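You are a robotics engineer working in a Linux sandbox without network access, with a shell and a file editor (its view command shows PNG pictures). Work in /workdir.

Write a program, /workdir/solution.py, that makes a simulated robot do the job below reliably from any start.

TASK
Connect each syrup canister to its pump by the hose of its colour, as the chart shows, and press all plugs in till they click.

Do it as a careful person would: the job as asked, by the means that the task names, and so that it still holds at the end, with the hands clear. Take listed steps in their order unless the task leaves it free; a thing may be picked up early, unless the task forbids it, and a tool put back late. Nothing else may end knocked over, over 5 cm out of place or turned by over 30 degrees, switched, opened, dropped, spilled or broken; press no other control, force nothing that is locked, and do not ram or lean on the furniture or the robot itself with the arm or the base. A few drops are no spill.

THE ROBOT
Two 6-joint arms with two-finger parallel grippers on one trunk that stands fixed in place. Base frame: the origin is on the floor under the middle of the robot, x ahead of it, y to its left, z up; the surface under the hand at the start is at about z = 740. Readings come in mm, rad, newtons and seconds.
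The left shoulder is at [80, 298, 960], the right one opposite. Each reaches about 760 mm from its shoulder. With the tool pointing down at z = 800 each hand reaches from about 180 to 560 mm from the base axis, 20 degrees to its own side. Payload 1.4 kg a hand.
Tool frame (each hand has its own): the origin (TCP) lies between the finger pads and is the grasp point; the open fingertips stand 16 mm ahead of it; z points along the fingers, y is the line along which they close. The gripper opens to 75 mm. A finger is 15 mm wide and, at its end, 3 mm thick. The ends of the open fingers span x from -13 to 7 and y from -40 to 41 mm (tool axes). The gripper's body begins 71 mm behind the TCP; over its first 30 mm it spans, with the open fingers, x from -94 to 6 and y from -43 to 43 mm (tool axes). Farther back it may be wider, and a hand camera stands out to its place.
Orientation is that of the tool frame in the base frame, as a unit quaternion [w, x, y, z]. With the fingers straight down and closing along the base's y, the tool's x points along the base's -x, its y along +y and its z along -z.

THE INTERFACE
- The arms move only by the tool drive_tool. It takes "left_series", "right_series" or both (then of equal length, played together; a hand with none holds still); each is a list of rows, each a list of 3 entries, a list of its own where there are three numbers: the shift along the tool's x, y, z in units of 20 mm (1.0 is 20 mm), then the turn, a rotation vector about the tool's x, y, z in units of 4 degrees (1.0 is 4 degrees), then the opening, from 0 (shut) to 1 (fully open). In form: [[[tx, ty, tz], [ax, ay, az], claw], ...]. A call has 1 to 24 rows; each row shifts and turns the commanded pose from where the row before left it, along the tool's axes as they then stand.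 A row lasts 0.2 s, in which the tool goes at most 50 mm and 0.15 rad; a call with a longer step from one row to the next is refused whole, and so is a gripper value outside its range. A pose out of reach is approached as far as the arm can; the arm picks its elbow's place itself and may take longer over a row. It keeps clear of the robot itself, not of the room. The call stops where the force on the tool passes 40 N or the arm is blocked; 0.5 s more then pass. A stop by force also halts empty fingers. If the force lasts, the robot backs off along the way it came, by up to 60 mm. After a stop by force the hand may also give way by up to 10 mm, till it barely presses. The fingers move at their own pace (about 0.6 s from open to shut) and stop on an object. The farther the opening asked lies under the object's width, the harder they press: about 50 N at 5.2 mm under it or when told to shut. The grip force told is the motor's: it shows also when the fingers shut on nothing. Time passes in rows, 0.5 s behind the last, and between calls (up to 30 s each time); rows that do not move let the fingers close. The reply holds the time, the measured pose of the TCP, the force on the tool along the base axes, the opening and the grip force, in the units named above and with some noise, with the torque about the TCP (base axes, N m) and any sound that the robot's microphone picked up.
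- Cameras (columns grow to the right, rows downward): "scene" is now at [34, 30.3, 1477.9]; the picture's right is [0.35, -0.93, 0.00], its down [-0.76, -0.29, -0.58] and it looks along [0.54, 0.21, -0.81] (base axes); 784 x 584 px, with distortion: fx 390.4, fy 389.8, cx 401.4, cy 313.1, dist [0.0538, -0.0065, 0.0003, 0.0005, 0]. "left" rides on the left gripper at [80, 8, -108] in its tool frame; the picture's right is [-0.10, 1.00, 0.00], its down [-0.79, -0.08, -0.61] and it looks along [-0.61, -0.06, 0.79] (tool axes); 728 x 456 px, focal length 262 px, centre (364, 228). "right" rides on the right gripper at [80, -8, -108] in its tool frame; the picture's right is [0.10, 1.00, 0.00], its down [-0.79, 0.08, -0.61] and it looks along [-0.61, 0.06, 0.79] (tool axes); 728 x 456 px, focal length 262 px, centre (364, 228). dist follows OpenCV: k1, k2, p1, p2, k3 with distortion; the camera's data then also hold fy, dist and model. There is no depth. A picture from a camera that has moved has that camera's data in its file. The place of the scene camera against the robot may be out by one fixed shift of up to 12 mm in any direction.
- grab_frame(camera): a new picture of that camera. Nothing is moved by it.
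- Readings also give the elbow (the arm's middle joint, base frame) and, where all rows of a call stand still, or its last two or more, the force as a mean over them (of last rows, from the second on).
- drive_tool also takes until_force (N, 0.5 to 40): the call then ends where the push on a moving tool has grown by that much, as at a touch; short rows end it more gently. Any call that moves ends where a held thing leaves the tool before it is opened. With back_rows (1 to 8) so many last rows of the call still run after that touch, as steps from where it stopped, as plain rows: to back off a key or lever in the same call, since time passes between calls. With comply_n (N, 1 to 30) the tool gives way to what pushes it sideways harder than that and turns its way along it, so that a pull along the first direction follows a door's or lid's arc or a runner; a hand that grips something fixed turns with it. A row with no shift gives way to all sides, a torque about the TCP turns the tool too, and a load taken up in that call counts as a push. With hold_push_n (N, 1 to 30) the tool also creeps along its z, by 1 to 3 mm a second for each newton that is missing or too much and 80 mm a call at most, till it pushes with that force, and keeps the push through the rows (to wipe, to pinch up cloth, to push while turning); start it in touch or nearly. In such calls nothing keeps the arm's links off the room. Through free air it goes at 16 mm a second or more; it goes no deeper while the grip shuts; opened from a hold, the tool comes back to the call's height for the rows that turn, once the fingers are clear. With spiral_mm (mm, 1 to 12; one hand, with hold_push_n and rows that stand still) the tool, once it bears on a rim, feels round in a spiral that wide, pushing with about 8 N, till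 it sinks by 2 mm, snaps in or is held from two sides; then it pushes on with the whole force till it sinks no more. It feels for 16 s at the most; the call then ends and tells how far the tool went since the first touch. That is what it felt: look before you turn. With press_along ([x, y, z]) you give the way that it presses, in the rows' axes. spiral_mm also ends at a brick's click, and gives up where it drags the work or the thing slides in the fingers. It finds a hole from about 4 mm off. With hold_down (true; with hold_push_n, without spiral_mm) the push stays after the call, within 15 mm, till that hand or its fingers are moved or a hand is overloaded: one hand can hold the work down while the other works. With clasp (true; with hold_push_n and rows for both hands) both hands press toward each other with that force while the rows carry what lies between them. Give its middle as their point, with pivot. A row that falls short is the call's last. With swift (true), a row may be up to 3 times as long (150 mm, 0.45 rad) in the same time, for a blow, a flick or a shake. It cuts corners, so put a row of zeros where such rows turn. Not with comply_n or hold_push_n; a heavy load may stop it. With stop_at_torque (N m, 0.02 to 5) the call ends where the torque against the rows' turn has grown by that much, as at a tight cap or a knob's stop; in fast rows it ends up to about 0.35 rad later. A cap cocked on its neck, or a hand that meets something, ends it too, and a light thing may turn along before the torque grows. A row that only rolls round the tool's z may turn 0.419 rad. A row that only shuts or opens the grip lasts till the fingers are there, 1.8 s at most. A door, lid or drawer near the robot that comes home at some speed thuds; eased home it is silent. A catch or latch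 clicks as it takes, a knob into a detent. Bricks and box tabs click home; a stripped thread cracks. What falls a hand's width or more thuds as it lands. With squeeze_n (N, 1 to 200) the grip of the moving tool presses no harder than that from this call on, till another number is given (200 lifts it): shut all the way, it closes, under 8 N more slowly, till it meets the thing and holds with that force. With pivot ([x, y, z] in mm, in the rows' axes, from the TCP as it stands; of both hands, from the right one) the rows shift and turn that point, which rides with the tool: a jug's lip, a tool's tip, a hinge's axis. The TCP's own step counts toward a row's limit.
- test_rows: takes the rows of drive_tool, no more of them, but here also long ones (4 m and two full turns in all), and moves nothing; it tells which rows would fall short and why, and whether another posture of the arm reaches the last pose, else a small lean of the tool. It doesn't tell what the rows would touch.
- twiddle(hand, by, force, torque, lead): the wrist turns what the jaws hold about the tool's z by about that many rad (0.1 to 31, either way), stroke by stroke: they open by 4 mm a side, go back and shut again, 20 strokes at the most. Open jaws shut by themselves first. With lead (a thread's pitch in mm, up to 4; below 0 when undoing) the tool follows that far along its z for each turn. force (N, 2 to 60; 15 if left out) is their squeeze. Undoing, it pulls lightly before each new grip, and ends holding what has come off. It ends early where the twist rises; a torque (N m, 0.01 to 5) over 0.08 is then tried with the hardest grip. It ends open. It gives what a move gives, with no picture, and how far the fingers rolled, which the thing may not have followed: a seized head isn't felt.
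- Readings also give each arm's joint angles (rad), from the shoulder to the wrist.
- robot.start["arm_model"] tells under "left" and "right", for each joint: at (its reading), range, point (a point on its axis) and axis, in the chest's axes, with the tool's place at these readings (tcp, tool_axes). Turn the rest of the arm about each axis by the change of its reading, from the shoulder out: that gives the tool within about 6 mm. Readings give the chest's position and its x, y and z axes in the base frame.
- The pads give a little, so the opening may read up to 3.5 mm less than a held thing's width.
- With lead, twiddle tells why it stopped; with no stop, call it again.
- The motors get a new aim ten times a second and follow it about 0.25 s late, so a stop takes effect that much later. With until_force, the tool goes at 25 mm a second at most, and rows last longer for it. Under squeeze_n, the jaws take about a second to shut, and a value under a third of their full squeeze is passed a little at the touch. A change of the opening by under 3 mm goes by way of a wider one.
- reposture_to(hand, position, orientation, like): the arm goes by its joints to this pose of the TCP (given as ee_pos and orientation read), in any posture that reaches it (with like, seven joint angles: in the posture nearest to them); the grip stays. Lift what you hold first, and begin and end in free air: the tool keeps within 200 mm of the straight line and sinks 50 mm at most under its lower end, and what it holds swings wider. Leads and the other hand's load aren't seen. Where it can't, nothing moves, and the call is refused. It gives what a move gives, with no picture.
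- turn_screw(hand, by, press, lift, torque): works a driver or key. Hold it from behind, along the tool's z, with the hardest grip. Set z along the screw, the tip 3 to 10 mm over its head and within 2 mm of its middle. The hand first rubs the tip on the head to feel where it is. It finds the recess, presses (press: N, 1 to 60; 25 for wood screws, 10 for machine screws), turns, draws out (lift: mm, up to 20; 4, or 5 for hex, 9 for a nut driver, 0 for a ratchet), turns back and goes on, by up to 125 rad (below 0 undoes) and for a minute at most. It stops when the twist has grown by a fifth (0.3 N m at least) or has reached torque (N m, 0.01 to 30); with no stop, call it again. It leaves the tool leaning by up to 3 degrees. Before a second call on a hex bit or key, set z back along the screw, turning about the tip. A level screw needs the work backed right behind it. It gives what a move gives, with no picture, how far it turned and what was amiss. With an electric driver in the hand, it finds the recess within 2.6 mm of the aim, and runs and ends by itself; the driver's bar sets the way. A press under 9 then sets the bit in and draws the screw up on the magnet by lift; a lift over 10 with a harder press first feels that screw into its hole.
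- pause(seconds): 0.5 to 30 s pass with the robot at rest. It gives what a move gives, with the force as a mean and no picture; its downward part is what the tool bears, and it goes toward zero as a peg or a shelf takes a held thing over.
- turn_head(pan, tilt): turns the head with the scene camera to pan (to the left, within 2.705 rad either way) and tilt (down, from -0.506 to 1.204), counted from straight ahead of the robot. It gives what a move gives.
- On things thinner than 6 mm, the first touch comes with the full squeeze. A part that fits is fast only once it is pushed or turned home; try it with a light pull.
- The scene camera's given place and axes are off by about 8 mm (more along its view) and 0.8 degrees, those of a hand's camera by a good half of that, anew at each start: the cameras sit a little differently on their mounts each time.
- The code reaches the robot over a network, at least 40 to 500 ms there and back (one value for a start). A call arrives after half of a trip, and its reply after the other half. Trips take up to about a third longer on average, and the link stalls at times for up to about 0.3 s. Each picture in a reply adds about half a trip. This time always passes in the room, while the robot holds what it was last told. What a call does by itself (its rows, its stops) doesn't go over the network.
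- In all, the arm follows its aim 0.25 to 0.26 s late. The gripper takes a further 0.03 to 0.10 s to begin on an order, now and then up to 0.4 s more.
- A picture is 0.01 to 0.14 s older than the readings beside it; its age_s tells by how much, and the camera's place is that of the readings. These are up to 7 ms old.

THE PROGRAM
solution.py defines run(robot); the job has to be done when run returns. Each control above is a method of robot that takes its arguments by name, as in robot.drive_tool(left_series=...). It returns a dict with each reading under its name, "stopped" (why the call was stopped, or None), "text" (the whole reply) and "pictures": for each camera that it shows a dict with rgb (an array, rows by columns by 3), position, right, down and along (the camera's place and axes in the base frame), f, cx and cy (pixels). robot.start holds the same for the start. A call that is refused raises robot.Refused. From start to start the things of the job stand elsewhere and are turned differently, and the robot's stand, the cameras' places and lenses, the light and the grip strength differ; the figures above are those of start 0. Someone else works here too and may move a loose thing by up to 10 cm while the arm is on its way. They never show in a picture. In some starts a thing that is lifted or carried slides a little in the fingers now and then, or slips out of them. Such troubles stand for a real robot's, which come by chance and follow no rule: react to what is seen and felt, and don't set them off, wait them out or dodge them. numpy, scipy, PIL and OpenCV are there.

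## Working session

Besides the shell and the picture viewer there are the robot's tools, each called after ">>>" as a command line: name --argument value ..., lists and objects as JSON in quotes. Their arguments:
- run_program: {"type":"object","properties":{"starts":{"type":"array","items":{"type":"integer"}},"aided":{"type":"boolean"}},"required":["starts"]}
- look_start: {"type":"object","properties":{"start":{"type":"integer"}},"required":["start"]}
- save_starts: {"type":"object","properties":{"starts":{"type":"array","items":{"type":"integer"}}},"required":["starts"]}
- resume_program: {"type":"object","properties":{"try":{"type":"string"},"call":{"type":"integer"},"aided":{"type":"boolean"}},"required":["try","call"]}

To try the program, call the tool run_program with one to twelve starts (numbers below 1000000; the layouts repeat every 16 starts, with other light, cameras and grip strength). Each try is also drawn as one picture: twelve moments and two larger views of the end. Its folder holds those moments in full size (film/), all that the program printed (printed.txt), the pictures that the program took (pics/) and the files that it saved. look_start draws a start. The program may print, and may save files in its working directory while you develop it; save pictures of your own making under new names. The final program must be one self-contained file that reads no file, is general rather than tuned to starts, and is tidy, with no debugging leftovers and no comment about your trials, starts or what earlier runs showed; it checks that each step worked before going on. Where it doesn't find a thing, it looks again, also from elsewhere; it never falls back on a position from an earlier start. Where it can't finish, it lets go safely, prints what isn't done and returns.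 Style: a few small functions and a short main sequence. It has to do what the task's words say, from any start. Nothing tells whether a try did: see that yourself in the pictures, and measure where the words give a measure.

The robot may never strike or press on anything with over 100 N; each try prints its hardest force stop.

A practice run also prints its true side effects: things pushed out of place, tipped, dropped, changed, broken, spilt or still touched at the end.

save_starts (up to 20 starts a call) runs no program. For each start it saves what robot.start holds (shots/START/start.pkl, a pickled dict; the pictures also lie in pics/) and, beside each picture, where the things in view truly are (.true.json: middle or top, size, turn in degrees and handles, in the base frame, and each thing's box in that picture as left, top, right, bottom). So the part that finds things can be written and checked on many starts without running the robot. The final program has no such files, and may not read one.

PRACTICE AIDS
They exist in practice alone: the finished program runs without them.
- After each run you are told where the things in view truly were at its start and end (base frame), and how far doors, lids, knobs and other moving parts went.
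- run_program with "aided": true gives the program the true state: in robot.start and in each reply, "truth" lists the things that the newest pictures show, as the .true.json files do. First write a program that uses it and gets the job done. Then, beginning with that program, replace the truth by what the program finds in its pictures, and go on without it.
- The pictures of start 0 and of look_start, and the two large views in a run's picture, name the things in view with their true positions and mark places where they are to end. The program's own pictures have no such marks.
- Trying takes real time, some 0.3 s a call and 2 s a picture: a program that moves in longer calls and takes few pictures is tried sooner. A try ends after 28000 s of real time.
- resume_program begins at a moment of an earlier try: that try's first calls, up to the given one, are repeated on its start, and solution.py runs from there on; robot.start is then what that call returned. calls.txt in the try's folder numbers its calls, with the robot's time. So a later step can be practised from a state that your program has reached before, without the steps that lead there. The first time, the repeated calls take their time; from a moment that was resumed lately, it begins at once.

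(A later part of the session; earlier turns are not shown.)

```bash
cd /workdir/dev; cat s4_planning.py s5_arm.py
```

```text
from s3_vision import *

# ---------------------------------------------------------------- planning

# The robot's own plate and the feet of its arms, as boxes in the base frame.
ROBOT = np.array([[[-250, -445, 790], [169, 445, 848]],
                  [[0, 248, 848], [122, 352, 1005]], [[0, -352, 848], [122, -248, 1005]]])
FINGER = np.array([[4, 2, 14, 2], [-7, 2, 14, 2], [0, 6, -14, 6], [-33, 6, -17, 6],
                   [-3, 10, -42, 9], [-59, 10, -48, 9], [-6, 12, -66, 12], [-85, 12, -79, 12]], float)
HAND = np.array([[-8, 30, -85, 14], [-8, -30, -85, 14], [-80, 30, -85, 14], [-80, -30, -85, 14],
                 [-44, 0, -115, 42], [-44, 0, -166, 40], [40, 0, -104, 15], [80, 0, -108, 22]], float)
FINGER_CORNERS = np.array([[6, 0, 16], [-9, 0, 16]])
HELD_OPENING, FULL_DEPTH, HOVER = 12.0, 5.7, 45.0

# Angles between the fingers and the pin, each with what speaks against it.
INSERTING_ANGLES = [(np.radians(a), c) for a, c in ((55, 0), (60, 0.5), (50, 0.5), (65, 2), (44, 1.5))]
MOVING_ANGLES = [(np.radians(a), c) for a, c in ((90, 0), (75, 0), (105, 0), (60, 0.3), (120, 0.5),
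                                                  (-90, 0), (-75, 0), (-105, 0), (-60, 0.5), (-120, 0.5))]
TWISTS = sorted(((skew / 18) ** 2 + abs(roll) / 80, np.radians(skew), np.radians(roll))
                for skew in (0, 10, -10, 20, -20, 30, -30) for roll in (0, 13, -13, 25, -25, 50, -50, 80, -80, 115, -115, 150, -150))

Hold = namedtuple("Hold", "cost place held q opening")
Plan = namedtuple("Plan", "cost side plug angle grasp goal seats")
NO_HOLD = Hold(np.inf, None, None, None, None)


def cheapest(options, default=None):
    return min((o for o in options if o and o[0] < np.inf), key=lambda o: o[0], default=default)


def plug_in_hand(angle, depth=FULL_DEPTH):
    """A held plug's frame in the tool's: z runs along the pin, and x across it to the fingertips, depth beyond."""
    pin = np.array([np.sin(angle), 0, np.cos(angle)])
    deep = np.sign(angle) * np.array([-pin[2], 0, pin[0]])
    return frame(pin, deep, pin * ((FINGER_CORNERS @ pin).max() - 2.5) + deep * ((FINGER_CORNERS @ deep).max() - depth))


def box_gaps(points, boxes):
    beyond = np.maximum(boxes[:, 0] - points[:, None], points[:, None] - boxes[:, 1])
    return np.linalg.norm(np.maximum(beyond, 0), axis=2).min(1)


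class Room:
    """What stands and lies round the arms."""

    def __init__(self, calibration):
        self.calibration, self.linkage = calibration, calibration.linkage
        self.outline, self.hoses, self.seated, self.loose_ends = None, {}, {}, {}
        self.shunned, self.corrections = {side: [] for side in SIDES}, {colour: [] for colour in HUES}

    def socket(self, number):
        return apply(self.calibration.doser, MARKS[number])

    def sockets_of(self, colour):
        return [number for number, own in self.seated.items() if own == colour]

    def arches(self):
        """Points along the hoses that rise from sockets, to their other socket or to their loose end."""
        points = [[0, 0, -1e4]]
        for colour in HUES:
            ends = [self.socket(number) + 30 * UP for number in self.sockets_of(colour)]
            ends += [self.loose_ends[colour]] if len(ends) == 1 and colour in self.loose_ends else []
            for t in np.linspace(0, np.pi, 12) if len(ends) == 2 else []:
                rise = max(135 - 0.35 * np.linalg.norm(ends[0] - ends[1]), 40)
                points.append((ends[0] + ends[1]) / 2 + (ends[0] - ends[1]) / 2 * np.cos(t) + UP * rise * np.sin(t))
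        return np.array(points)

    def balls(self, side, q, opening):
        """Balls that fill the fingers, the hand and the forearm; the first four are the fingertips."""
        T, P, _ = self.linkage[side].chain(q)
        finger = FINGER + [0, opening / 2, 0, 0]
        hand = np.vstack([np.stack([finger, finger * [1, -1, 1, 1]], 1).reshape(-1, 4), HAND])
        wrist = apply(T, self.linkage[side].wrist)
        motor = wrist + 1.65 * (P[4] - wrist)
        rest = [motor, motor + 0.55 * (P[3] - wrist), P[3], (P[3] + P[2]) / 2]
        return np.vstack([apply(T, hand[:, :3]), *rest]), np.r_[hand[:, 3], 42, 42, 42, 38], P

    def refuses(self, side, q, opening, give=0.0):
        """Whether the robot would not go to the aim that brings about a posture, for it goes by its readings."""
        aim = q - self.calibration.joint_error(side, q) + give
        centres, radii, _ = self.balls(side, aim, opening)
        return self.linkage[side].margin(aim) < 0 or (box_gaps(centres, ROBOT) - radii).min() < 4

    def strain(self, side, q, opening, wish=15.0, arches=None):
        """0 for a posture with room to spare, more for a tight one, and infinite for one that cannot be."""
        margin = self.linkage[side].margin(q)
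        if margin < 0.04:
            return np.inf
        centres, radii, P = self.balls(side, q, opening)
        plugs = [MARKS[number] + [[-7, -7, 0], [7, 7, 32]] for number in self.seated]
        own = box_gaps(centres, ROBOT)
        gaps = np.minimum(own, box_gaps(apply(invert(self.calibration.doser), centres),
                                        np.array([HOUSING, CANISTERS, RACK, CHART] + plugs)))
        gaps[:-2] = np.minimum(gaps[:-2], distances(centres[:-2], np.linspace(P[1], P[2], 6)).min(1) - 42)
        gaps, heights = gaps - radii, centres[:, 2] - radii - self.calibration.table
        if gaps[4:].min() < 2 or gaps.min() < -1 or heights.min() < -3.5:
            return np.inf
        if (margin < 0.12 or (own - radii).min() < 45) and self.refuses(side, q, opening):
            return np.inf
        cost = 2 * max(0, 1 - margin / 0.3) ** 2 + (np.maximum(0, 1 - np.minimum(gaps, heights)[4:] / wish) ** 2).sum()
        cost += 3 * sum(abs(q - other).max() < 0.2 for other in self.shunned[side])
        if arches is not None:
            cost += 0.3 * np.clip(1 - (distances(centres, arches).min(1) - radii) / 30, 0, 2).sum()
        return cost

    def clutter(self, plug, colour):
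        """How much other hoses and the table's edge speak against gripping a plug where it lies."""
        others = np.vstack([np.full((1, 3), 1e4)] + [p for c, p in self.hoses.items() if c != colour])
        along, _, aside = apply(invert(frame(np.cross(plug.pin, UP), plug.pin, plug.centre)), others).T
        nearest = np.hypot(np.maximum(abs(along + 8) - 16, 0), aside).min()
        return 8 * np.clip(1.5 - nearest / 16, 0, 1) + max(0, 2 - room_on_table(self.outline, plug.centre) / 25) ** 2

    def sweep(self, side, a, keys, b):
        """Postures that lead from a through the keys to b, with the TCP going straight from each to the next."""
        linkage, path = self.linkage[side], [a]
        keys = [linkage.key(a), *keys, linkage.key(b)]
        for u, v in zip(keys, keys[1:]):
            for key in np.linspace(u, v, int(max(np.linalg.norm((v - u)[:3]) / 35, abs(v - u)[3:].max() / 0.25)) + 2)[1:]:
                path.append(linkage.reach(path[-1], key))
                if path[-1] is None:
                    return None
        return path + [b]

    def rated(self, side, path, opening, cost=0.0):
        """A path with its cost."""
        if path is None:
            return None
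        arches = self.arches()
        for q in path[1:-1]:
            cost += 0.15 + self.strain(side, q, opening, 45, arches) / 3
            if cost == np.inf:
                return None
        return cost, path

    def route(self, side, a, b, opening):
        """A free way for the empty hand: direct, or up, round the arm's foot and down."""
        linkage = self.linkage[side]
        keys = np.linspace(linkage.key(a), linkage.key(b), 5)
        x, y = (keys[[0, -1], :2] - linkage.base[:2]).T
        bearings, radii = np.linspace(*np.arctan2(y, x), 5), np.linspace(*np.hypot(x, y), 5)
        paths = [list(np.linspace(a, b, int(abs(a - b).max() / 0.12) + 2))]
        for height, limits in itertools.product((130, 220, 310), ((0, 1e3), (340, 480))):
            out = np.r_[radii[0], np.clip(radii[1:-1], *limits), radii[-1]]
            round_ = linkage.base[:2] + (out * [np.cos(bearings), np.sin(bearings)]).T
            paths.append(self.sweep(side, a, np.c_[round_, np.maximum(keys[:, 2], self.calibration.table + height), keys[:, 3:]], b))
        best = cheapest(self.rated(side, path, opening) for path in paths)


def hold(room, side, held, place, opening, cost=0.0, arches=None):
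    """How the hand would hold a plug at a place; it must also be able to hover over it."""
    tool, linkage = place @ invert(held), room.linkage[side]
    q = linkage.solve(tool)
    cost += room.strain(side, q, opening, arches=arches)
    if cost < np.inf:
        cost += room.strain(side, linkage.solve(shifted(tool, HOVER * UP)), opening + 12) / 2
    return Hold(cost, place, held, q, opening)


def lying(plug, skew=0.0, roll=0.0):
    """The frame in which to grip a plug from above."""
    return frame(turn(skew * UP) @ plug.pin, -UP, plug.centre) @ pose(turn(roll * UP), np.zeros(3))


def plan_grasp(room, side, plug, angle):
    """The best way to take a plug. A hand that leans aside reaches less deep, for one finger meets the table first."""
    on_top = box_gaps(apply(invert(room.calibration.doser), [plug.centre - 20 * UP]), HOUSING[None])[0] == 0
    best, height = NO_HOLD, max(plug.centre[2] - room.calibration.table - on_top * (DOSER_HEIGHT + 2.5), 4 if on_top else 6.5)
    for cost, skew, roll in TWISTS:
        if cost >= best.cost:
            break
        place = lying(plug, skew, roll)
        depth = min(FULL_DEPTH, (height - 9 * abs(place[2, 1])) / max(-place[2, 0], 0.1))
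        if depth > 2.8 and place[2, 0] < 0.35:
            cost += 0.7 * (FULL_DEPTH - depth)
            best = cheapest([best, hold(room, side, plug_in_hand(angle, depth), place, 22 + 22 * abs(skew), cost)], best)
    return best


def plan_seat(room, side, socket, angle):
    """The best way to hold a plug in a socket, and to press it."""
    arches, ahead, held, linkage = room.arches(), room.calibration.doser[:3, 0], plug_in_hand(angle), room.linkage[side]
    seats = [hold(room, side, held, frame(-UP, turn(bearing * UP) @ ahead, room.socket(socket) + GRIP_FRONT * UP),
                  26, bearing ** 2 / 2, arches) for bearing in np.radians(np.arange(-105, 106, 15))]
    for seat in sorted((s for s in seats if s.cost < np.inf), key=lambda s: s.cost):
        if not any(room.refuses(side, seat.q, HELD_OPENING, linkage.give(seat.q, held, force)) for force in (10, 22)):
            return seat
    return NO_HOLD


class Planner:
    """Plans how a plug of a colour gets into a socket: straight away, or by way of a better place on the table."""

    def __init__(self, room, colour, socket):
        self.room, self.colour, self.socket = room, colour, socket
        self.anchor = next(map(room.socket, room.sockets_of(colour)), None)
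        self.seats = {(side, angle): plan_seat(room, side, socket, angle) for side in SIDES for angle, _ in INSERTING_ANGLES}
        self.stages = None

    def direct(self, plug, sides, angles=INSERTING_ANGLES):
        plans = []
        for side, (angle, cost) in itertools.product(sides, angles):
            seat = self.seats[side, angle]
            if cost + seat.cost < min((p.cost for p in plans), default=np.inf):
                grasp = plan_grasp(self.room, side, plug, angle)
                plans.append(Plan(cost + seat.cost + grasp.cost, side, plug, angle, grasp, seat._replace(held=grasp.held), True))
        return cheapest(plans)

    def ease(self, plug):
        """The cost of taking a plug from a place to the socket, with 12 mm to spare toward the doser."""
        angle = INSERTING_ANGLES[0][0]
        place = shifted(lying(plug), 12 * self.room.calibration.doser[:3, 0])
        costs = [hold(self.room, side, plug_in_hand(angle), place, 26, self.seats[side, angle].cost).cost for side in SIDES]
        return min(costs)

    def find_stages(self):
        """Places before the doser from which a plug is easily taken, best first."""
        doser, stages = self.room.calibration.doser, []
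        middle = 0 if self.anchor is None else apply(invert(doser), self.anchor)[1]
        for x, y, yaw in itertools.product((-110, -135, -160), np.arange(-300, 301, 30), np.arange(90, 271, 22.5)):
            plug = Plug(apply(doser, [x, middle + y, 6.5 - DOSER_HEIGHT]), doser[:3, :3] @ heading(np.radians(yaw)), 1)
            cost = 0.0
            if self.anchor is not None:
                out = (plug.centre - self.anchor) * [1, 1, 0]
                cost = ((np.linalg.norm(out) - 185) / 25) ** 2 + 8 * (1 - unit(out) @ plug.pin)
            if cost < 4:
                stages.append((cost + self.ease(plug) + self.room.clutter(plug, self.colour) / 2, plug))
        return sorted((s for s in stages if s[0] < np.inf), key=lambda s: s[0])

    def staged(self, plug, sides):
        self.stages = self.find_stages() if self.stages is None else self.stages
        plans = []
        for side, (angle, cost) in itertools.product(sides, MOVING_ANGLES + INSERTING_ANGLES[2::2]):
            grasp = plan_grasp(self.room, side, plug, angle)
            for ease, stage in self.stages:
                known = 5 + cost + grasp.cost + ease
                if known >= min((p.cost for p in plans), default=np.inf):
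                    break
                if np.linalg.norm(stage.centre - plug.centre) > 25 or stage.pin @ plug.pin < 0.9:
                    goal = hold(self.room, side, grasp.held, lying(stage), 26)
                    plans.append(Plan(known + goal.cost, side, plug, angle, grasp, goal, False))
        return cheapest(plans)

    def best(self, plug, sides=SIDES):
        plan = self.direct(plug, sides)
        return plan if plan and plan.cost < 5.5 else cheapest([plan, self.staged(plug, sides)])

    def revised(self, plan, plug):
        """The plan for a plug that is now known better; it keeps its angle if that still does."""
        same = plan.seats and self.direct(plug, [plan.side], [a for a in INSERTING_ANGLES if a[0] == plan.angle])
        return same if same and same.cost < plan.cost + 0.5 else self.best(plug, [plan.side])

    def landings(self, plan, onward):
        """Where the loose end may come down, and the way in which the held plug is then to point; each with its cost.
        The hose's spring takes that end on, till it stands on its pin."""
        room, place, doser = self.room, plan.goal.place, self.room.calibration.doser
        if not plan.seats:
            return [(c, place[:3, 3] - length * place[:3, 2], place[:3, 2]) for c, length in ((0, 230), (2, 160))]
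        body = np.median(np.vstack([room.hoses[self.colour], plan.plug.centre]), axis=0)
        options = []
        for side, (x, y) in itertools.product((1, -1), ((-115, 190), (-130, 170), (-145, 150), (-160, 130))):
            spot = np.r_[(place[:3, 3] + doser[:3, :3] @ [x, side * y, 0])[:2], room.calibration.table + 15]
            out = doser[:3, :3] @ unit([x + 35, side * (y + 50), 0])
            end = np.r_[(place[:3, 3] + 255 * out)[:2], spot[2]]
            cost = min(onward.ease(Plug(end, unit(out - UP), 1)), 8) + max(0, 3 - room_on_table(room.outline, end) / 20) ** 2
            cost += 2 * (side * (body - place[:3, 3]) @ doser[:3, 1] < 0) + 8 * max(0, -unit(spot - place[:3, 3]) @ place[:3, 0] - 0.6)
            cost += max(0, 1 - box_gaps(apply(invert(doser), [end]), HOUSING[None])[0] / 90) * 6
            options.append((cost, spot, -side * doser[:3, 1]))
        return options

    def trails(self, plan, a, b, onward):
        """Ways that lift a loose hose clear of the table and lay it out behind the held plug."""
        linkage, doser, table = self.room.linkage[plan.side], self.room.calibration.doser, self.room.calibration.table
        start, end = linkage.key(a), linkage.key(b)
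        x, y, _ = apply(invert(doser), start[:3])
        front, pin = apply(doser, [min(x, -150), y, 0]), (linkage.tool(a) @ plan.grasp.held)[:3, 2]
        for (cost, spot, way), height, share in itertools.product(self.landings(plan, onward), (280, 240, 200), (1, 0.6)):
            keys = [linkage.key_for(frame(direction, -UP, np.r_[point[:2], table + height]) @ invert(plan.grasp.held))
                    for direction, point in ((pin + 0.8 * way, front), (share * way + (1 - share) * pin, spot + 100 * way))]
            over = linkage.reach(b, keys[1])
            if over is not None:
                short = np.linalg.norm(linkage.key(over)[:3] - keys[1][:3])
                astray = 1 - unit((linkage.tool(over) @ plan.grasp.held)[:3, 2] * [1, 1, 0]) @ way
                halfway = (keys[1] + end) / 2
                if plan.seats:
                    halfway[:2] += 0.2 * (keys[1] - end)[:2]
                halfway[2] = max(halfway[2] - 30, end[2] + 30)
                yield cost + (280 - height) / 20 + 3 * astray + short / 15, keys + [halfway]

    def swings(self, plan, a, b):
        """Ways that do not stretch a hose whose other end is connected."""
        start, end = (self.room.linkage[plan.side].key(q) for q in (a, b))
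        for pull, height in itertools.product((0.15, 0.35, 0.5), (215, 235) if plan.seats else (80, 130, 180)):
            keys = np.array([start, end])
            keys[0, :2] += pull * (self.anchor - start[:3])[:2]
            keys[:, 2] = np.maximum(keys[:, 2], self.room.calibration.table + height)
            yield max(0, distances(keys[:, :3], self.anchor[None] + 30 * UP).max() - 215) / 10, keys

    def carry(self, plan, a, b, onward):
        """The way of the held plug from the posture a to b."""
        options = self.trails(plan, a, b, onward) if self.anchor is None else self.swings(plan, a, b)
        best = np.inf, None
        for cost, keys in sorted(options, key=lambda o: o[0]):
            if 2 * cost + 5 < best[0]:
                path = self.room.sweep(plan.side, a, keys, b)
                best = cheapest([best, self.room.rated(plan.side, path, HELD_OPENING, 2 * cost)], best)
        return best[1]
from s4_planning import *

# ---------------------------------------------------------------- moving an arm

class Arm:
    """One arm. Postures are true joint angles; aims and readings are those that its motors know."""

    def __init__(self, robot, side, room):
        self.robot, self.side, self.room = robot, side, room
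        self.linkage, self.calibration = room.linkage[side], room.calibration
        self.play, self.heard, self.claw = 0.0, "", 75.0
        self.note(robot.start)
        self.aim = self.reading

    def note(self, reply):
        self.reply, self.opening = reply, reply[self.side + "_opening"]
        R = Rotation.from_quat(np.roll(reply[self.side + "_orientation"], -1)).as_matrix()
        self.reading = self.linkage.solve(pose(R, reply[self.side + "_ee_pos"]))
        self.heard += "".join(line for line in reply["text"].splitlines() if line.startswith("heard"))

    def error(self, q):
        return self.calibration.joint_error(self.side, q, self.play)

    @property
    def q(self):
        return self.reading + self.error(self.reading)

    @property
    def tool(self):
        return self.linkage.tool(self.q)

    def solve(self, tool):
        q = self.linkage.solve(tool)
        if self.linkage.margin(q) < -0.05:
            raise Trouble(f"the {self.side} arm cannot reach that pose")
        return q

    def drive(self, aims, pace=40.0):
        """Leads the motors through aims, with rows of at most pace mm."""
        aims = np.array([self.aim, *aims])
        steps = np.array([gap(self.linkage.tool(a), self.linkage.tool(b)) + (abs(a - b).max(),) for a, b in zip(aims, aims[1:])])
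        effort = np.cumsum(np.r_[0, (steps / [pace, 0.125, 0.18]).max(1) + 1e-6])
        ticks = np.linspace(0, effort[-1], int(effort[-1]) + 2)
        aims = np.column_stack([np.interp(ticks, effort, column) for column in aims.T])
        for first in range(0, len(aims) - 1, 24):
            self.send(aims[first:first + 25])

    def send(self, aims):
        poses = [self.linkage.tool(q) for q in aims]
        moves = [invert(A) @ B for A, B in zip(poses, poses[1:])]
        rows = [[list(D[:3, 3] / 20), list(np.degrees(turn_vector(D[:3, :3])) / 4), self.claw / 75] for D in moves]
        self.note(self.robot.drive_tool(**{self.side + "_series": rows}))
        swing = [d for d in aims[-1, 0] - aims[:, 0] if abs(d) > 0.004]
        self.aim, self.play = aims[-1], -np.radians(0.1) * np.sign(swing[-1]) if swing else self.play
        amiss = [line for line in self.reply["text"].splitlines() if "out of reach" in line or "leant on" in line]
        if self.reply["stopped"] or amiss:
            self.give_up(f"the {self.side} arm was stopped: {self.reply['stopped'] or amiss[0]}")

    def give_up(self, reason):
        """Makes the pose that the arm has got to its commanded one, shuns it from now on, and reports the trouble."""
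        self.aim, reply = self.reading, self.reply
        self.room.shunned[self.side].append(self.q)
        try:
            self.note(self.robot.reposture_to(hand=self.side, position=reply[self.side + "_ee_pos"],
                                              orientation=reply[self.side + "_orientation"], like=reply[self.side + "_joint angles"]))
        except self.robot.Refused:
            pass
        raise Trouble(reason)

    def follow(self, path, pace=40.0):
        """Moves through postures in free air."""
        if path is None:
            raise Trouble(f"the {self.side} arm finds no free way")
        self.drive([q - self.error(q) for q in path], pace)
        miss, twist = gap(self.tool, self.linkage.tool(path[-1]))
        if miss > 22 or twist > 0.15:
            self.give_up(f"the {self.side} arm fell {miss:.0f} mm short")

    def travel(self, q, claw):
        self.claw = claw
        self.follow(self.room.route(self.side, self.q, q, min(claw, 50)))

    def shift(self, *steps, pace=15.0):
        """Moves the hand by one shift after the other, turning it only where the wrist's range demands that."""
        path, key = [self.q], self.linkage.key(self.q)
        for step in steps:
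            for part in np.linspace(0, 1, int(np.linalg.norm(step) / 20) + 2)[1:]:
                q = self.linkage.reach(path[-1], key + np.r_[part * step, 0, 0, 0])
                path += [q] if self.linkage.margin(q) > 0 else []
            key[:3] += step
        self.follow(path, pace)

    def settle(self, q, point):
        """Works against the joints' friction till a point of the tool is where it would be in the posture q."""
        for _ in range(4):
            if np.linalg.norm(self.linkage.jacobian(q, point) @ (q - self.q)) > 0.9:
                self.drive([self.aim + np.clip(q - self.q, -0.03, 0.03)])

    def grip(self, claw):
        self.claw = claw
        self.drive([self.aim])

    def look(self):
        shot = Shot(self.side, self.robot.grab_frame(camera=self.side)["pictures"][self.side], self.play)
        self.calibration.place(shot)
        return shot

    def back_off(self):
        """Lets go and takes the hand up a little."""
        try:
            self.grip(max(self.claw, 26))
            self.shift(50 * UP)
        except Trouble as trouble:
            print(trouble)

    def park(self):
        """Takes the hand aside, out of the scene camera's view."""
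        out = 1 if self.side == "left" else -1
        q = self.solve(frame(-UP, [0, -out, 0], [110, 560 * out, 1010]))
        for _ in range(4):
            try:
                if abs(q - self.q).max() > 0.1:
                    self.travel(q, self.claw)
            except Trouble as trouble:
                print(trouble)
                self.back_off()
```

```bash
cd /workdir/dev; cat s6_job.py dev_log.py
```

```text
from s5_arm import *

# ---------------------------------------------------------------- the steps of the job

def calibration_views(arm):
    """Roomy postures in which the hand's camera sees the doser's marks, with what these would tell."""
    calibration, random, views = arm.calibration, np.random.default_rng(0), []
    lens = Shot(arm.side, arm.robot.start["pictures"][arm.side])
    for _ in range(4000):
        bearing, pitch, roll = random.uniform([-1.3, -1.1, -1.2], [1.3, 0.5, 1.2])
        R = turn(bearing * UP) @ turn([0, pitch, 0]) @ turn(roll * np.cos(pitch) ** 2 * UP) @ np.diag([-1, 1, -1])
        tool = pose(R, calibration.doser[:3, 3] + random.uniform([-170, -300, 50], [100, 300, 230]))
        q = arm.linkage.solve(tool)
        if arm.linkage.margin(q) < 0.15:
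            continue
        T = tool @ calibration.mount[arm.side]
        marks = calibration.facing(T)
        pixels = lens.project(apply(calibration.doser, MARKS[marks]), T)
        across, down = abs(pixels[:, 0] - lens.centre[0]), pixels[:, 1] - lens.centre[1]
        marks = marks[lens.inside(pixels, 20) & ((down < -40) | (across > 210) | ((across < 50) & (down < 70)))]
        if len(marks) >= 6 and arm.room.strain(arm.side, q, 75, 50) == 0:
            J = lens.sensitivity(apply(calibration.doser, MARKS[marks]), T).reshape(-1, 6)
            known = np.linalg.inv(calibration.SHAKE + np.linalg.inv(J.T @ J / calibration.PIXEL ** 2 + 1e-3 * np.eye(6)))
            G = calibration.camera(arm.side, T)[1]
            views.append((q, len(marks) >= 10 and {0, 5} <= set(marks % 6), G, known))
        if len(views) == 120:
            break
    return views


def calibrate(arm):
    """Looks at the doser from the postures that tell most about the arm's errors."""
    calibration, views, shots, learnt = arm.calibration, calibration_views(arm), [], 0

    def worth(view):
        q, whole, G, known = view
        gain = np.linalg.slogdet(np.eye(6) + known @ G @ calibration.covariance @ G.T)[1]
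        return gain - 0.3 * abs(q - arm.q).max() + 100 * (whole and not learnt)

    while learnt < 7 and len(shots) < 14 and views:
        q = views.pop(int(np.argmax([worth(view) for view in views])))[0]
        try:
            arm.travel(q, 75)
        except Trouble as trouble:
            log('calibrate', trouble)  #dev
            continue
        shots.append(arm.look())
        learnt += calibration.learn(shots[-1])
        log('view', arm.side, q, len(shots[-1].marks))  #dev
    if learnt < 4:
        raise Trouble(f"the {arm.side} hand's camera does not find the doser")
    calibration.learn_fingertips(arm.side, shots)


def hover_tool(hold_):
    return shifted(hold_.place @ invert(hold_.held), HOVER * UP)


def look_for_hoses(arm):
    shot = arm.look()
    sort_colours(shot, arm.calibration.doser, arm.room.outline)
    return shot


def side_view(arm, plan):
    """A roomy posture from which the hand's camera sees the plug well aside of how it will see it from the hover."""
    room, centre, hover, options = arm.room, plan.plug.centre, hover_tool(plan.grasp), []
    mount, arches, upright = arm.calibration.mount[arm.side], room.arches(), frame(-UP, arm.linkage.base - plan.plug.centre, 0)
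    usual = unit(np.cross(plan.plug.pin, (hover @ mount)[:3, 3] - centre))
    turns = [hover] + [upright @ pose(turn([0, pitch, 0]) @ turn(roll * UP), 0) for pitch in (-0.4, 0, 0.4) for roll in (-1, 0, 1)]
    for T, aside, ahead, depth in itertools.product(turns, (-120, 0, 120), (-25, -90), (175, 230)):
        tool = pose(T[:3, :3], centre - T[:3, :3] @ apply(mount, [aside, ahead, depth]))
        eye, q = (tool @ mount)[:3, 3], arm.linkage.solve(tool)
        parallax = np.linalg.norm(np.cross(usual, unit(np.cross(plan.plug.pin, eye - centre))))
        if parallax > 0.4 and abs(unit(eye - centre) @ plan.plug.pin) < 0.75 and arm.linkage.margin(q) > 0.1:
            sight = apply(invert(arm.calibration.doser), np.linspace(eye, centre, 30))
            hidden = box_gaps(sight, np.array([HOUSING, CANISTERS])).min() < 6
            cost = 5 * hidden + np.linalg.norm(eye - centre) / 80 - 2 * min(parallax, 0.65) + abs(q - plan.grasp.q).max() / 2
            options.append((cost + room.strain(arm.side, q, 40, 35, arches), q))
    for cost, q in sorted(options, key=lambda o: o[0])[:8]:
        if cost < np.inf and room.route(arm.side, arm.q, q, 40) and room.route(arm.side, q, arm.solve(hover), 40):
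            return q
    return arm.solve(hover)


def loose_plugs(room, shot, colour, near=None):
    return find_plugs(shot, colour, room.calibration.doser, room.sockets_of(colour), near)


def plug_near(room, shot, colour, expected):
    """The likeliest plug within 150 mm of a place, or None."""
    options = [(np.linalg.norm(p.centre - expected) - 150 * p.quality, p) for p in loose_plugs(room, shot, colour, expected)
               if np.linalg.norm(p.centre - expected) < 150]
    return cheapest(options, (0, None))[1]


def fit_to_both(shots, colour, plugs, table):
    """The plug that fits two pictures best, given how it looks in each."""
    guesses = [p for p in plugs if p] + ([triangulate(shots, plugs)] if all(plugs) else [])
    fits = [fit_plug(shots, colour, guess, table) for guess in guesses if -10 < guess.centre[2] - table < 200]
    return max(fits, key=lambda p: p.quality, default=Plug(None, None, 0))


def examine(arm, planner, plan, scene):
    """Looks at the plug from aside and from above; gives the plan for it as it truly lies, with the hand over it."""
    room, colour, table, expected = arm.room, planner.colour, arm.calibration.table, plan.plug.centre
    arm.travel(side_view(arm, plan), plan.grasp.opening + 12)
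    aside = look_for_hoses(arm)
    first = plug_near(room, aside, colour, expected)
    plug = fit_to_both([scene, aside], colour, [plan.plug, first], table)
    log('side view', first, plug, shot=aside, plug=plug)  #dev
    plug = plug if plug.quality > 0.6 else first
    for hovered in range(4):
        if plug is None or plug.quality < 0.45:
            room.corrections[colour].append((expected, None))
            raise Trouble(f"no {colour} plug lies where one was expected")
        room.loose_ends[colour] = plug.centre
        plan = planner.revised(plan, plug)
        log('revised', plan)  #dev
        if plan is None:
            break
        miss, twist = gap(hover_tool(plan.grasp), arm.tool)
        if hovered and miss < 15 and twist < 0.3:
            return plan
        arm.travel(arm.solve(hover_tool(plan.grasp)), plan.grasp.opening + 12)
        above = look_for_hoses(arm)
        plug = fit_plug([aside, above], colour, plug, table)
        if plug.quality < 0.72:
            other = fit_to_both([aside, above], colour, [first, plug_near(room, above, colour, plan.plug.centre)], table)
            plug = max(plug, other, key=lambda p: p.quality)
        log('top view', plug, shot=above, plug=plug)  #dev
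    room.corrections[colour].append((expected, plug))
    raise Trouble(f"the {arm.side} hand cannot take the {colour} plug as it lies")


def holds_plug(arm):
    return arm.claw == 0 and HELD_OPENING - 2 < arm.opening < HELD_OPENING + 2.5


def check_grip(arm):
    if not holds_plug(arm):
        raise Trouble(f"the {arm.side} hand does not hold a plug: its opening is {arm.opening:.1f} mm")


def pick_up(arm, grasp):
    """Takes a plug; gives its frame in the tool's, as the fingers have come to lie."""
    tool, middle = grasp.place @ invert(grasp.held), grasp.held[:3, 3]
    near, low = (arm.solve(shifted(tool, height * UP)) for height in (9, -1.5))
    arm.claw = grasp.opening
    arm.follow([arm.solve(shifted(tool, 30 * UP)), near], 15)
    arm.settle(near, middle)
    for share in (1, 0.3, 0.3):
        if (arm.tool @ grasp.held)[2, 3] > grasp.place[2, 3] + 1.5:
            arm.drive([arm.aim + share * (low - near)], 6)
    log('down', (arm.tool @ grasp.held)[:3, 3] - grasp.place[:3, 3])  #dev
    if (arm.tool @ grasp.held)[2, 3] > grasp.place[2, 3] + 4.5:
        arm.give_up("something lies in the way of the fingers")
    arm.grip(0)
    log('shut', arm.opening, (arm.tool @ grasp.held)[:3, 3] - grasp.place[:3, 3])  #dev
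    check_grip(arm)
    held = shifted(grasp.held, (apply(invert(arm.tool), grasp.place[:3, 3]) - middle) * [1, 0, 1])
    arm.shift(HOVER * UP)
    check_grip(arm)
    return held


def lay_down(arm, goal):
    arm.follow([arm.solve(shifted(goal.place @ invert(goal.held), height * UP)) for height in (25, 1)], 12)
    arm.grip(28)
    arm.shift(HOVER * UP)


class Insertion:
    """Feels for a socket with the pin of the held plug, and presses the plug home. Places are counted from the
    socket's rim: ahead of the hand, aside, and down."""

    SPOTS = np.mgrid[-9:11:0.5, -7:7.1:0.5].reshape(2, -1).T
    FUNNEL = 1.8

    def __init__(self, arm, colour, socket, goal):
        shot = arm.look()
        arm.calibration.learn(shot)
        farther = protrusion(shot, colour, shot.correction @ arm.tool @ goal.held)
        self.arm, self.held, self.give = arm, goal.held @ pose(np.eye(3), farther * UP), np.zeros(6)
        self.place = invert(shot.correction) @ pose(goal.place[:3, :3], arm.room.socket(socket) + GRIP_FRONT * UP)
        log('hover', shot.marks, self.place[:3, 3] - goal.place[:3, 3], farther, shot=shot, held=self.held, tool=arm.tool)  #dev

    def posture(self, spot, depth):
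        """The posture with the pin's tip at a place."""
        return self.arm.solve(self.place @ pose(np.eye(3), [*spot, depth - PIN_LENGTH]) @ invert(self.held))

    def where(self):
        """The place of the pin's tip; the links bend under the push."""
        bend = self.arm.calibration.x[Calibration.SAG[self.arm.side]] * STIFFNESS * self.give
        tool = self.arm.linkage.tool(self.arm.q - bend)
        return apply(invert(self.place) @ tool @ self.held, PIN_LENGTH * UP)

    def press(self, spot, depths, force, lag=0.0):
        """Moves the pin through the depths, and leans on it at the last."""
        postures = [self.posture(spot, depth) for depth in depths]
        self.give = self.arm.linkage.give(postures[-1], self.held, force)
        aims = [q - self.arm.error(q) + lag for q in postures]
        self.arm.drive(aims[:-1] + [aims[-1] + self.give], 6 if len(depths) > 1 else 15)
        log('press', force, self.where(), self.arm.reply[self.arm.side + '_ft_force'], self.clicked)  #dev
        check_grip(self.arm)

    @property
    def clicked(self):
        return self.arm.heard.rfind("snap") > self.arm.heard.rfind("pop")

    def probe(self, spot):
        """Whether the pin goes in at a spot. It comes down slowly, so that the joints lag evenly."""
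        arm, (*here, depth) = self.arm, self.where()
        self.give = np.zeros(6)
        arm.follow([self.posture(here, min(depth, -12)), self.posture(spot, -19)], 15)
        arm.follow([self.posture(spot, -7)], 5)
        log('probe', spot, self.where())  #dev
        self.press(spot, (2, 9), 5, arm.aim - arm.reading)
        if 2.2 < self.where()[2] < 5.5 and not self.clicked:
            self.press(self.where()[:2], [12], 9)
        return self.clicked or self.where()[2] > 4.5

    def find(self):
        """Probes where the socket most likely is, given where the pin has met the rim so far."""
        chance = (1 + (((self.SPOTS - [1.0, 0]) / [2.5, 2]) ** 2).sum(1)) ** -2
        drift = np.zeros(2)
        for _ in range(16):
            spot = self.SPOTS[(np.exp(-(distances(self.SPOTS, self.SPOTS) / self.FUNNEL) ** 4) @ chance).argmax()]
            if self.probe(spot - drift):
                return
            met = self.where()[:2]
            drift = np.clip(drift + 0.6 * (met - spot), -3, 3)
            chance *= 1 - 0.75 * np.exp(-(np.linalg.norm(self.SPOTS - met, axis=1) / self.FUNNEL) ** 4)
        self.arm.give_up("the pin does not find the socket")

    def press_home(self):
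        spot = self.where()[:2]
        for force in (9, 11, 13, 16, 19, 22):
            if not self.clicked:
                self.press(spot, [PIN_LENGTH + 3], force)
        self.give = np.zeros(6)
        self.arm.drive([self.arm.reading], 25)

    def regrip(self):
        """Grips the plug that stands in the socket anew, a little higher."""
        self.arm.grip(22)
        self.arm.follow([self.posture(self.where()[:2] + [0.5, 0], 4)], 6)
        self.arm.grip(0)

    def carry_out(self):
        """Whether the plug has clicked; the hand is then clear of it."""
        self.arm.heard = ""
        self.find()
        self.press_home()
        if not self.clicked:
            self.regrip()
            self.press_home()
        self.arm.grip(26)
        return self.clicked

    def leave(self):
        self.arm.shift(-22 * self.place[:3, 0] + 8 * UP, 60 * UP)


class Job:
    def __init__(self, robot):
        self.robot, self.calibration = robot, Calibration(robot.start)
        self.room = Room(self.calibration)
        self.arms = {side: Arm(robot, side, self.room) for side in SIDES}
        self.wanted, self.failures = {}, dict.fromkeys(HUES, 0)

    def scene(self):
        """A scene picture with both hands out of the way."""
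        for arm in self.arms.values():
            arm.park()
        shot = Shot("scene", self.robot.grab_frame(camera="scene")["pictures"]["scene"])
        self.calibration.place(shot)
        return shot

    def get_bearings(self):
        """Finds the doser and the table, and calibrates both arms."""
        for arm in self.arms.values():
            arm.shift(max(0, 1010 - arm.tool[2, 3]) * UP, pace=40)
        shot = self.scene()
        self.calibration.begin(find_doser(shot))
        self.calibration.learn(shot)
        for arm in self.arms.values():
            calibrate(arm)
            arm.park()
        self.calibration.place(shot)
        self.room.outline = find_table(shot, self.calibration.doser)
        log('calibrated', self.calibration.x[:4], cal=self.calibration.x.copy(), outline=self.room.outline)  #dev

    def survey(self):
        """A scene picture, from which the places of the hoses are noted, and the sockets that have come empty."""
        shot, room = self.scene(), self.room
        spots = dark_spots(shot.rgb)
        sort_colours(shot, self.calibration.doser, room.outline)
        for colour, cover in shot.colours.items():
            room.hoses[colour] = shot.on_plane(np.argwhere(cover > 0.5)[:, ::-1], self.calibration.table + 3)
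        for socket, colour in list(room.seated.items()):
            if not stands_in(shot, colour, room.socket(socket), spots):
                print(f"a {colour} plug has come out of its socket")
                del room.seated[socket]
        self.calibration.covered = list(room.seated)
        log('survey', room.seated, shot=shot)  #dev
        return shot

    def open_sockets(self, colour):
        return [socket for socket in self.wanted[colour] if socket not in self.room.seated]

    def plans(self, planner, shot):
        """The plan for each loose plug of the planner's colour, with its cost."""
        for plug in loose_plugs(self.room, shot, planner.colour):
            corrections = self.room.corrections[planner.colour]
            plug = next((p for at, p in corrections[::-1] if np.linalg.norm(at - plug.centre) < 15), plug)
            plan = plug and planner.best(plug)
            log('candidate', planner.colour, plug, plan, plug and round(self.room.clutter(plug, planner.colour), 1))  #dev
            if plan:
                yield plan.cost + self.room.clutter(plug, planner.colour) + 30 * max(0, 0.8 - plug.quality), planner, plan

    def choose(self, shot):
        """The next plug to take. A hose that is half connected comes first, then those of the middle canisters."""
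        def reluctance(colour):
            begun = len(self.open_sockets(colour)) == 1
            return 4 * self.failures[colour] + (-30 if begun else abs(self.wanted[colour][1] - 8.5) + 5 * lies_under(shot, colour))

        best = np.inf, None, None
        for base, colour in sorted((reluctance(c), c) for c in self.wanted if self.open_sockets(c)):
            if base + 1 < best[0]:
                for cost, planner, plan in self.plans(Planner(self.room, colour, self.open_sockets(colour)[0]), shot):
                    best = cheapest([best, (base + cost, planner, plan)], best)
        if best[1] is None:
            for corrections in self.room.corrections.values():
                corrections.clear()
            raise Trouble("no loose plug is seen within reach")
        return best[1:]

    def bring(self, planner, plan, shot):
        """Takes a plug to its socket and presses it in, or moves it to a better place."""
        arm, room, colour = self.arms[plan.side], self.room, planner.colour
        room.loose_ends = {colour: plan.plug.centre}
        plan = examine(arm, planner, plan, shot)
        room.loose_ends, room.corrections[colour] = {}, []
        goal = plan.goal._replace(held=pick_up(arm, plan.grasp))
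        onward = Planner(room, colour, self.open_sockets(colour)[-1])
        arm.follow(planner.carry(plan, arm.q, arm.solve(hover_tool(goal)), onward), 28)
        check_grip(arm)
        if not plan.seats:
            return lay_down(arm, goal)
        insertion = Insertion(arm, colour, planner.socket, goal)
        if not insertion.carry_out():
            raise Trouble(f"the {colour} plug does not click")
        room.seated[planner.socket] = colour
        log('SEATED', colour, planner.socket)  #dev
        insertion.leave()

    def step(self, shot):
        planner, plan = self.choose(shot)
        self.robot.colour = planner.colour  #dev
        log('CHOSEN', planner.colour, planner.socket, plan)  #dev
        try:
            self.bring(planner, plan, shot)
        except Trouble:
            self.failures[planner.colour] += 1
            self.arms[plan.side].back_off()
            raise

    def connect_all(self):
        for _ in range(DEV_STEPS):
            shot = self.survey()
            if len(self.room.seated) == 12:
                return
            try:
                self.step(shot)
            except Trouble as trouble:
                print(trouble)


def run(robot):
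    robot = Spy(robot)  #dev
    job = Job(robot)
    job.get_bearings()
    job.wanted = dict(green=(4, 8), red=(1, 9), orange=(0, 7), blue=(5, 10), yellow=(2, 6), purple=(3, 11))
    job.connect_all()
import pickle, time
np.set_printoptions(precision=2, suppress=True, linewidth=220)
DEV_STEPS = 20
SPY, NOTES = [], []
def fmt(a):
    if isinstance(a, Plug): return 'Plug(%s yaw %.0f dip %.0f q %.2f)' % (a.centre.round(1), np.degrees(np.arctan2(a.pin[1], a.pin[0])), -np.degrees(np.arcsin(a.pin[2])), a.quality)
    if isinstance(a, Plan):
        d = a.goal.place[:3, 0 if a.seats else 2]
        return 'Plan(%s %s a%.0f cost %.1f g %.1f open %.0f roll %.0f s %.1f goal %s dir %.0f)' % ('direct' if a.seats else 'STAGE', a.side, np.degrees(a.angle), a.cost, a.grasp.cost, a.grasp.opening, np.degrees(np.arcsin(a.grasp.place[2, 1])), a.goal.cost, a.goal.place[:2, 3].round(), np.degrees(np.arctan2(d[1], d[0])))
    if isinstance(a, list): return '[' + ', '.join(map(fmt, a)) + ']'
    return str(a)
def log(*args, shot=None, **keep):
    spy = SPY[-1] if SPY else None
    print('%5.0f c%d p%d' % ((spy.clock, spy.calls, spy.pic) if spy else (0, 0, 0)), *map(fmt, args))
    if spy and (shot is not None or keep):
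        if shot is not None: keep.update(T=shot.T, read=shot.read, camera=shot.camera, play=shot.play)
        if 'plug' in keep: keep['plug'] = tuple(keep['plug'])
        NOTES.append(dict(keep, tag=args[0], pic=spy.pic, colour=spy.colour, truth=spy.truth)); pickle.dump(NOTES, open('notes.pkl', 'wb'))
class Spy:
    def __init__(self, robot):
        self.robot, self.start, self.Refused = robot, robot.start, robot.Refused
        self.clock = self.calls = self.pic = 0; self.colour = ''; self.truth = None; SPY.append(self)
    def __getattr__(self, name):
        def call(**kw):
            r = getattr(self.robot, name)(**kw); self.calls += 1; self.clock = r.get('clock', self.clock)
            odd = [l for l in r['text'].split('\n') if l and not l.startswith(('left_', 'right_', 'chest', 'head pan', 'clock', 'left joints', 'right joints'))]
            if name == 'grab_frame':
                self.pic = self.calls; self.truth = r.get('truth')
                t = [(t['centre'], t['yaw'], t['tilt']) for t in self.truth or [] if t['name'] == self.colour + ' hose plug']
                if t: print('          truth', kw['camera'], t)
                odd = [l for l in odd if 'heard' in l]
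            if odd or r.get('stopped'): print('          !!', name, r.get('stopped'), odd)
            return r
        return call
```

```bash
cd /workdir; ls runs/014_start12 | head -20; sed -n 150,156p runs/014_start12/calls.txt | cut -c1-300; grep -n -B6 -A4 "short" runs/014_start12/printed.txt | cut -c1-260; grep -n -B6 -A4 "short" runs/014_start3/printed.txt | cut -c1-260
```

```text
calls.txt
film
film.png
notes.pkl
pics
printed.txt
solution.py
150 267.8 s drive_tool
151 271.7 s drive_tool
152 271.8 s grab_frame
153 280.4 s drive_tool
154 282.1 s drive_tool
155 282.9 s reposture_to
156 283.8 s drive_tool
118-  272 c152 p152 survey {5: 'blue', 10: 'blue', 2: 'yellow', 6: 'yellow'}
119-  272 c152 p152 candidate green Plug([576.3 -12.8 742.7] yaw -18 dip -1 q 0.86) None 0.0
120-  272 c152 p152 candidate green Plug([314.8  81.9 742.7] yaw 157 dip 1 q 0.85) Plan(STAGE right a-90 cost 5.4 g 0.0 open 22 roll -0 s 0.0 goal [294.   5.] dir 156) 0.0
121-  272 c152 p152 candidate red Plug([622.5 620.4 742.7] yaw -4 dip -1 q 0.87) Plan(STAGE left a-60 cost 8.1 g 2.1 open 22 roll 25 s 0.0 goal [248. 127.] dir -92) 0.0
122-  272 c152 p152 candidate red Plug([343.2 633.3 742.7] yaw 176 dip 1 q 0.86) Plan(direct left a55 cost 1.9 g 1.9 open 26 roll -13 s 0.0 goal [414. 296.] dir -17) 8.0
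123-  272 c152 p152 CHOSEN green 4 Plan(STAGE right a-90 cost 5.4 g 0.0 open 22 roll -0 s 0.0 goal [294.   5.] dir 156)
124:the right arm fell 50 mm short
125-          truth scene [([312.0, 87.0, 746.0], -108.0, 90), ([582.0, -1.0, 746.0], -108.0, 90)]
126-  292 c160 p160 survey {5: 'blue', 10: 'blue', 2: 'yellow', 6: 'yellow'}
127-  292 c160 p160 candidate red Plug([622.6 620.4 742.7] yaw -4 dip -1 q 0.88) Plan(STAGE left a-60 cost 8.1 g 2.1 open 22 roll 25 s 0.0 goal [248. 127.] dir -92) 0.0
128-  292 c160 p160 candidate red Plug([343.2 633.3 742.7] yaw 176 dip 1 q 0.86) Plan(direct left a55 cost 1.9 g 1.9 open 26 roll -13 s 0.0 goal [414. 296.] dir -17) 8.0
74-  193 c103 p99 press 9 [ 2.16 -1.81 13.52] [-2.0, 0.6, 12.9] True
75-  196 c105 p99 SEATED red 1
76-          truth scene [([405.0, 354.0, 808.0], -83.0, 2), ([347.0, 201.0, 783.0], 153.0, 50)]
77-  202 c108 p108 survey {4: 'green', 8: 'green', 1: 'red'}
78-  202 c108 p108 candidate red Plug([338.1 206.2 783. ] yaw -120 dip 31 q 0.83) Plan(direct left a55 cost 7.1 g 6.0 open 30 roll 57 s 1.1 goal [487. 247.] dir -15) 0.0
79-  202 c108 p108 CHOSEN red 9 Plan(direct left a55 cost 7.1 g 6.0 open 30 roll 57 s 1.1 goal [487. 247.] dir -15)
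80:the left arm fell 45 mm short
81-          truth scene [([405.0, 354.0, 808.0], -83.0, 2), ([347.0, 201.0, 783.0], 153.0, 50)]
82-  214 c114 p114 survey {4: 'green', 8: 'green', 1: 'red'}
83-  214 c114 p114 candidate red Plug([338.  206.2 783. ] yaw -120 dip 31 q 0.83) Plan(direct left a55 cost 7.1 g 5.9 open 30 roll 57 s 1.2 goal [487. 247.] dir 30) 0.0
84-  214 c114 p114 CHOSEN red 9 Plan(direct left a55 cost 7.1 g 5.9 open 30 roll 57 s 1.2 goal [487. 247.] dir 30)
```

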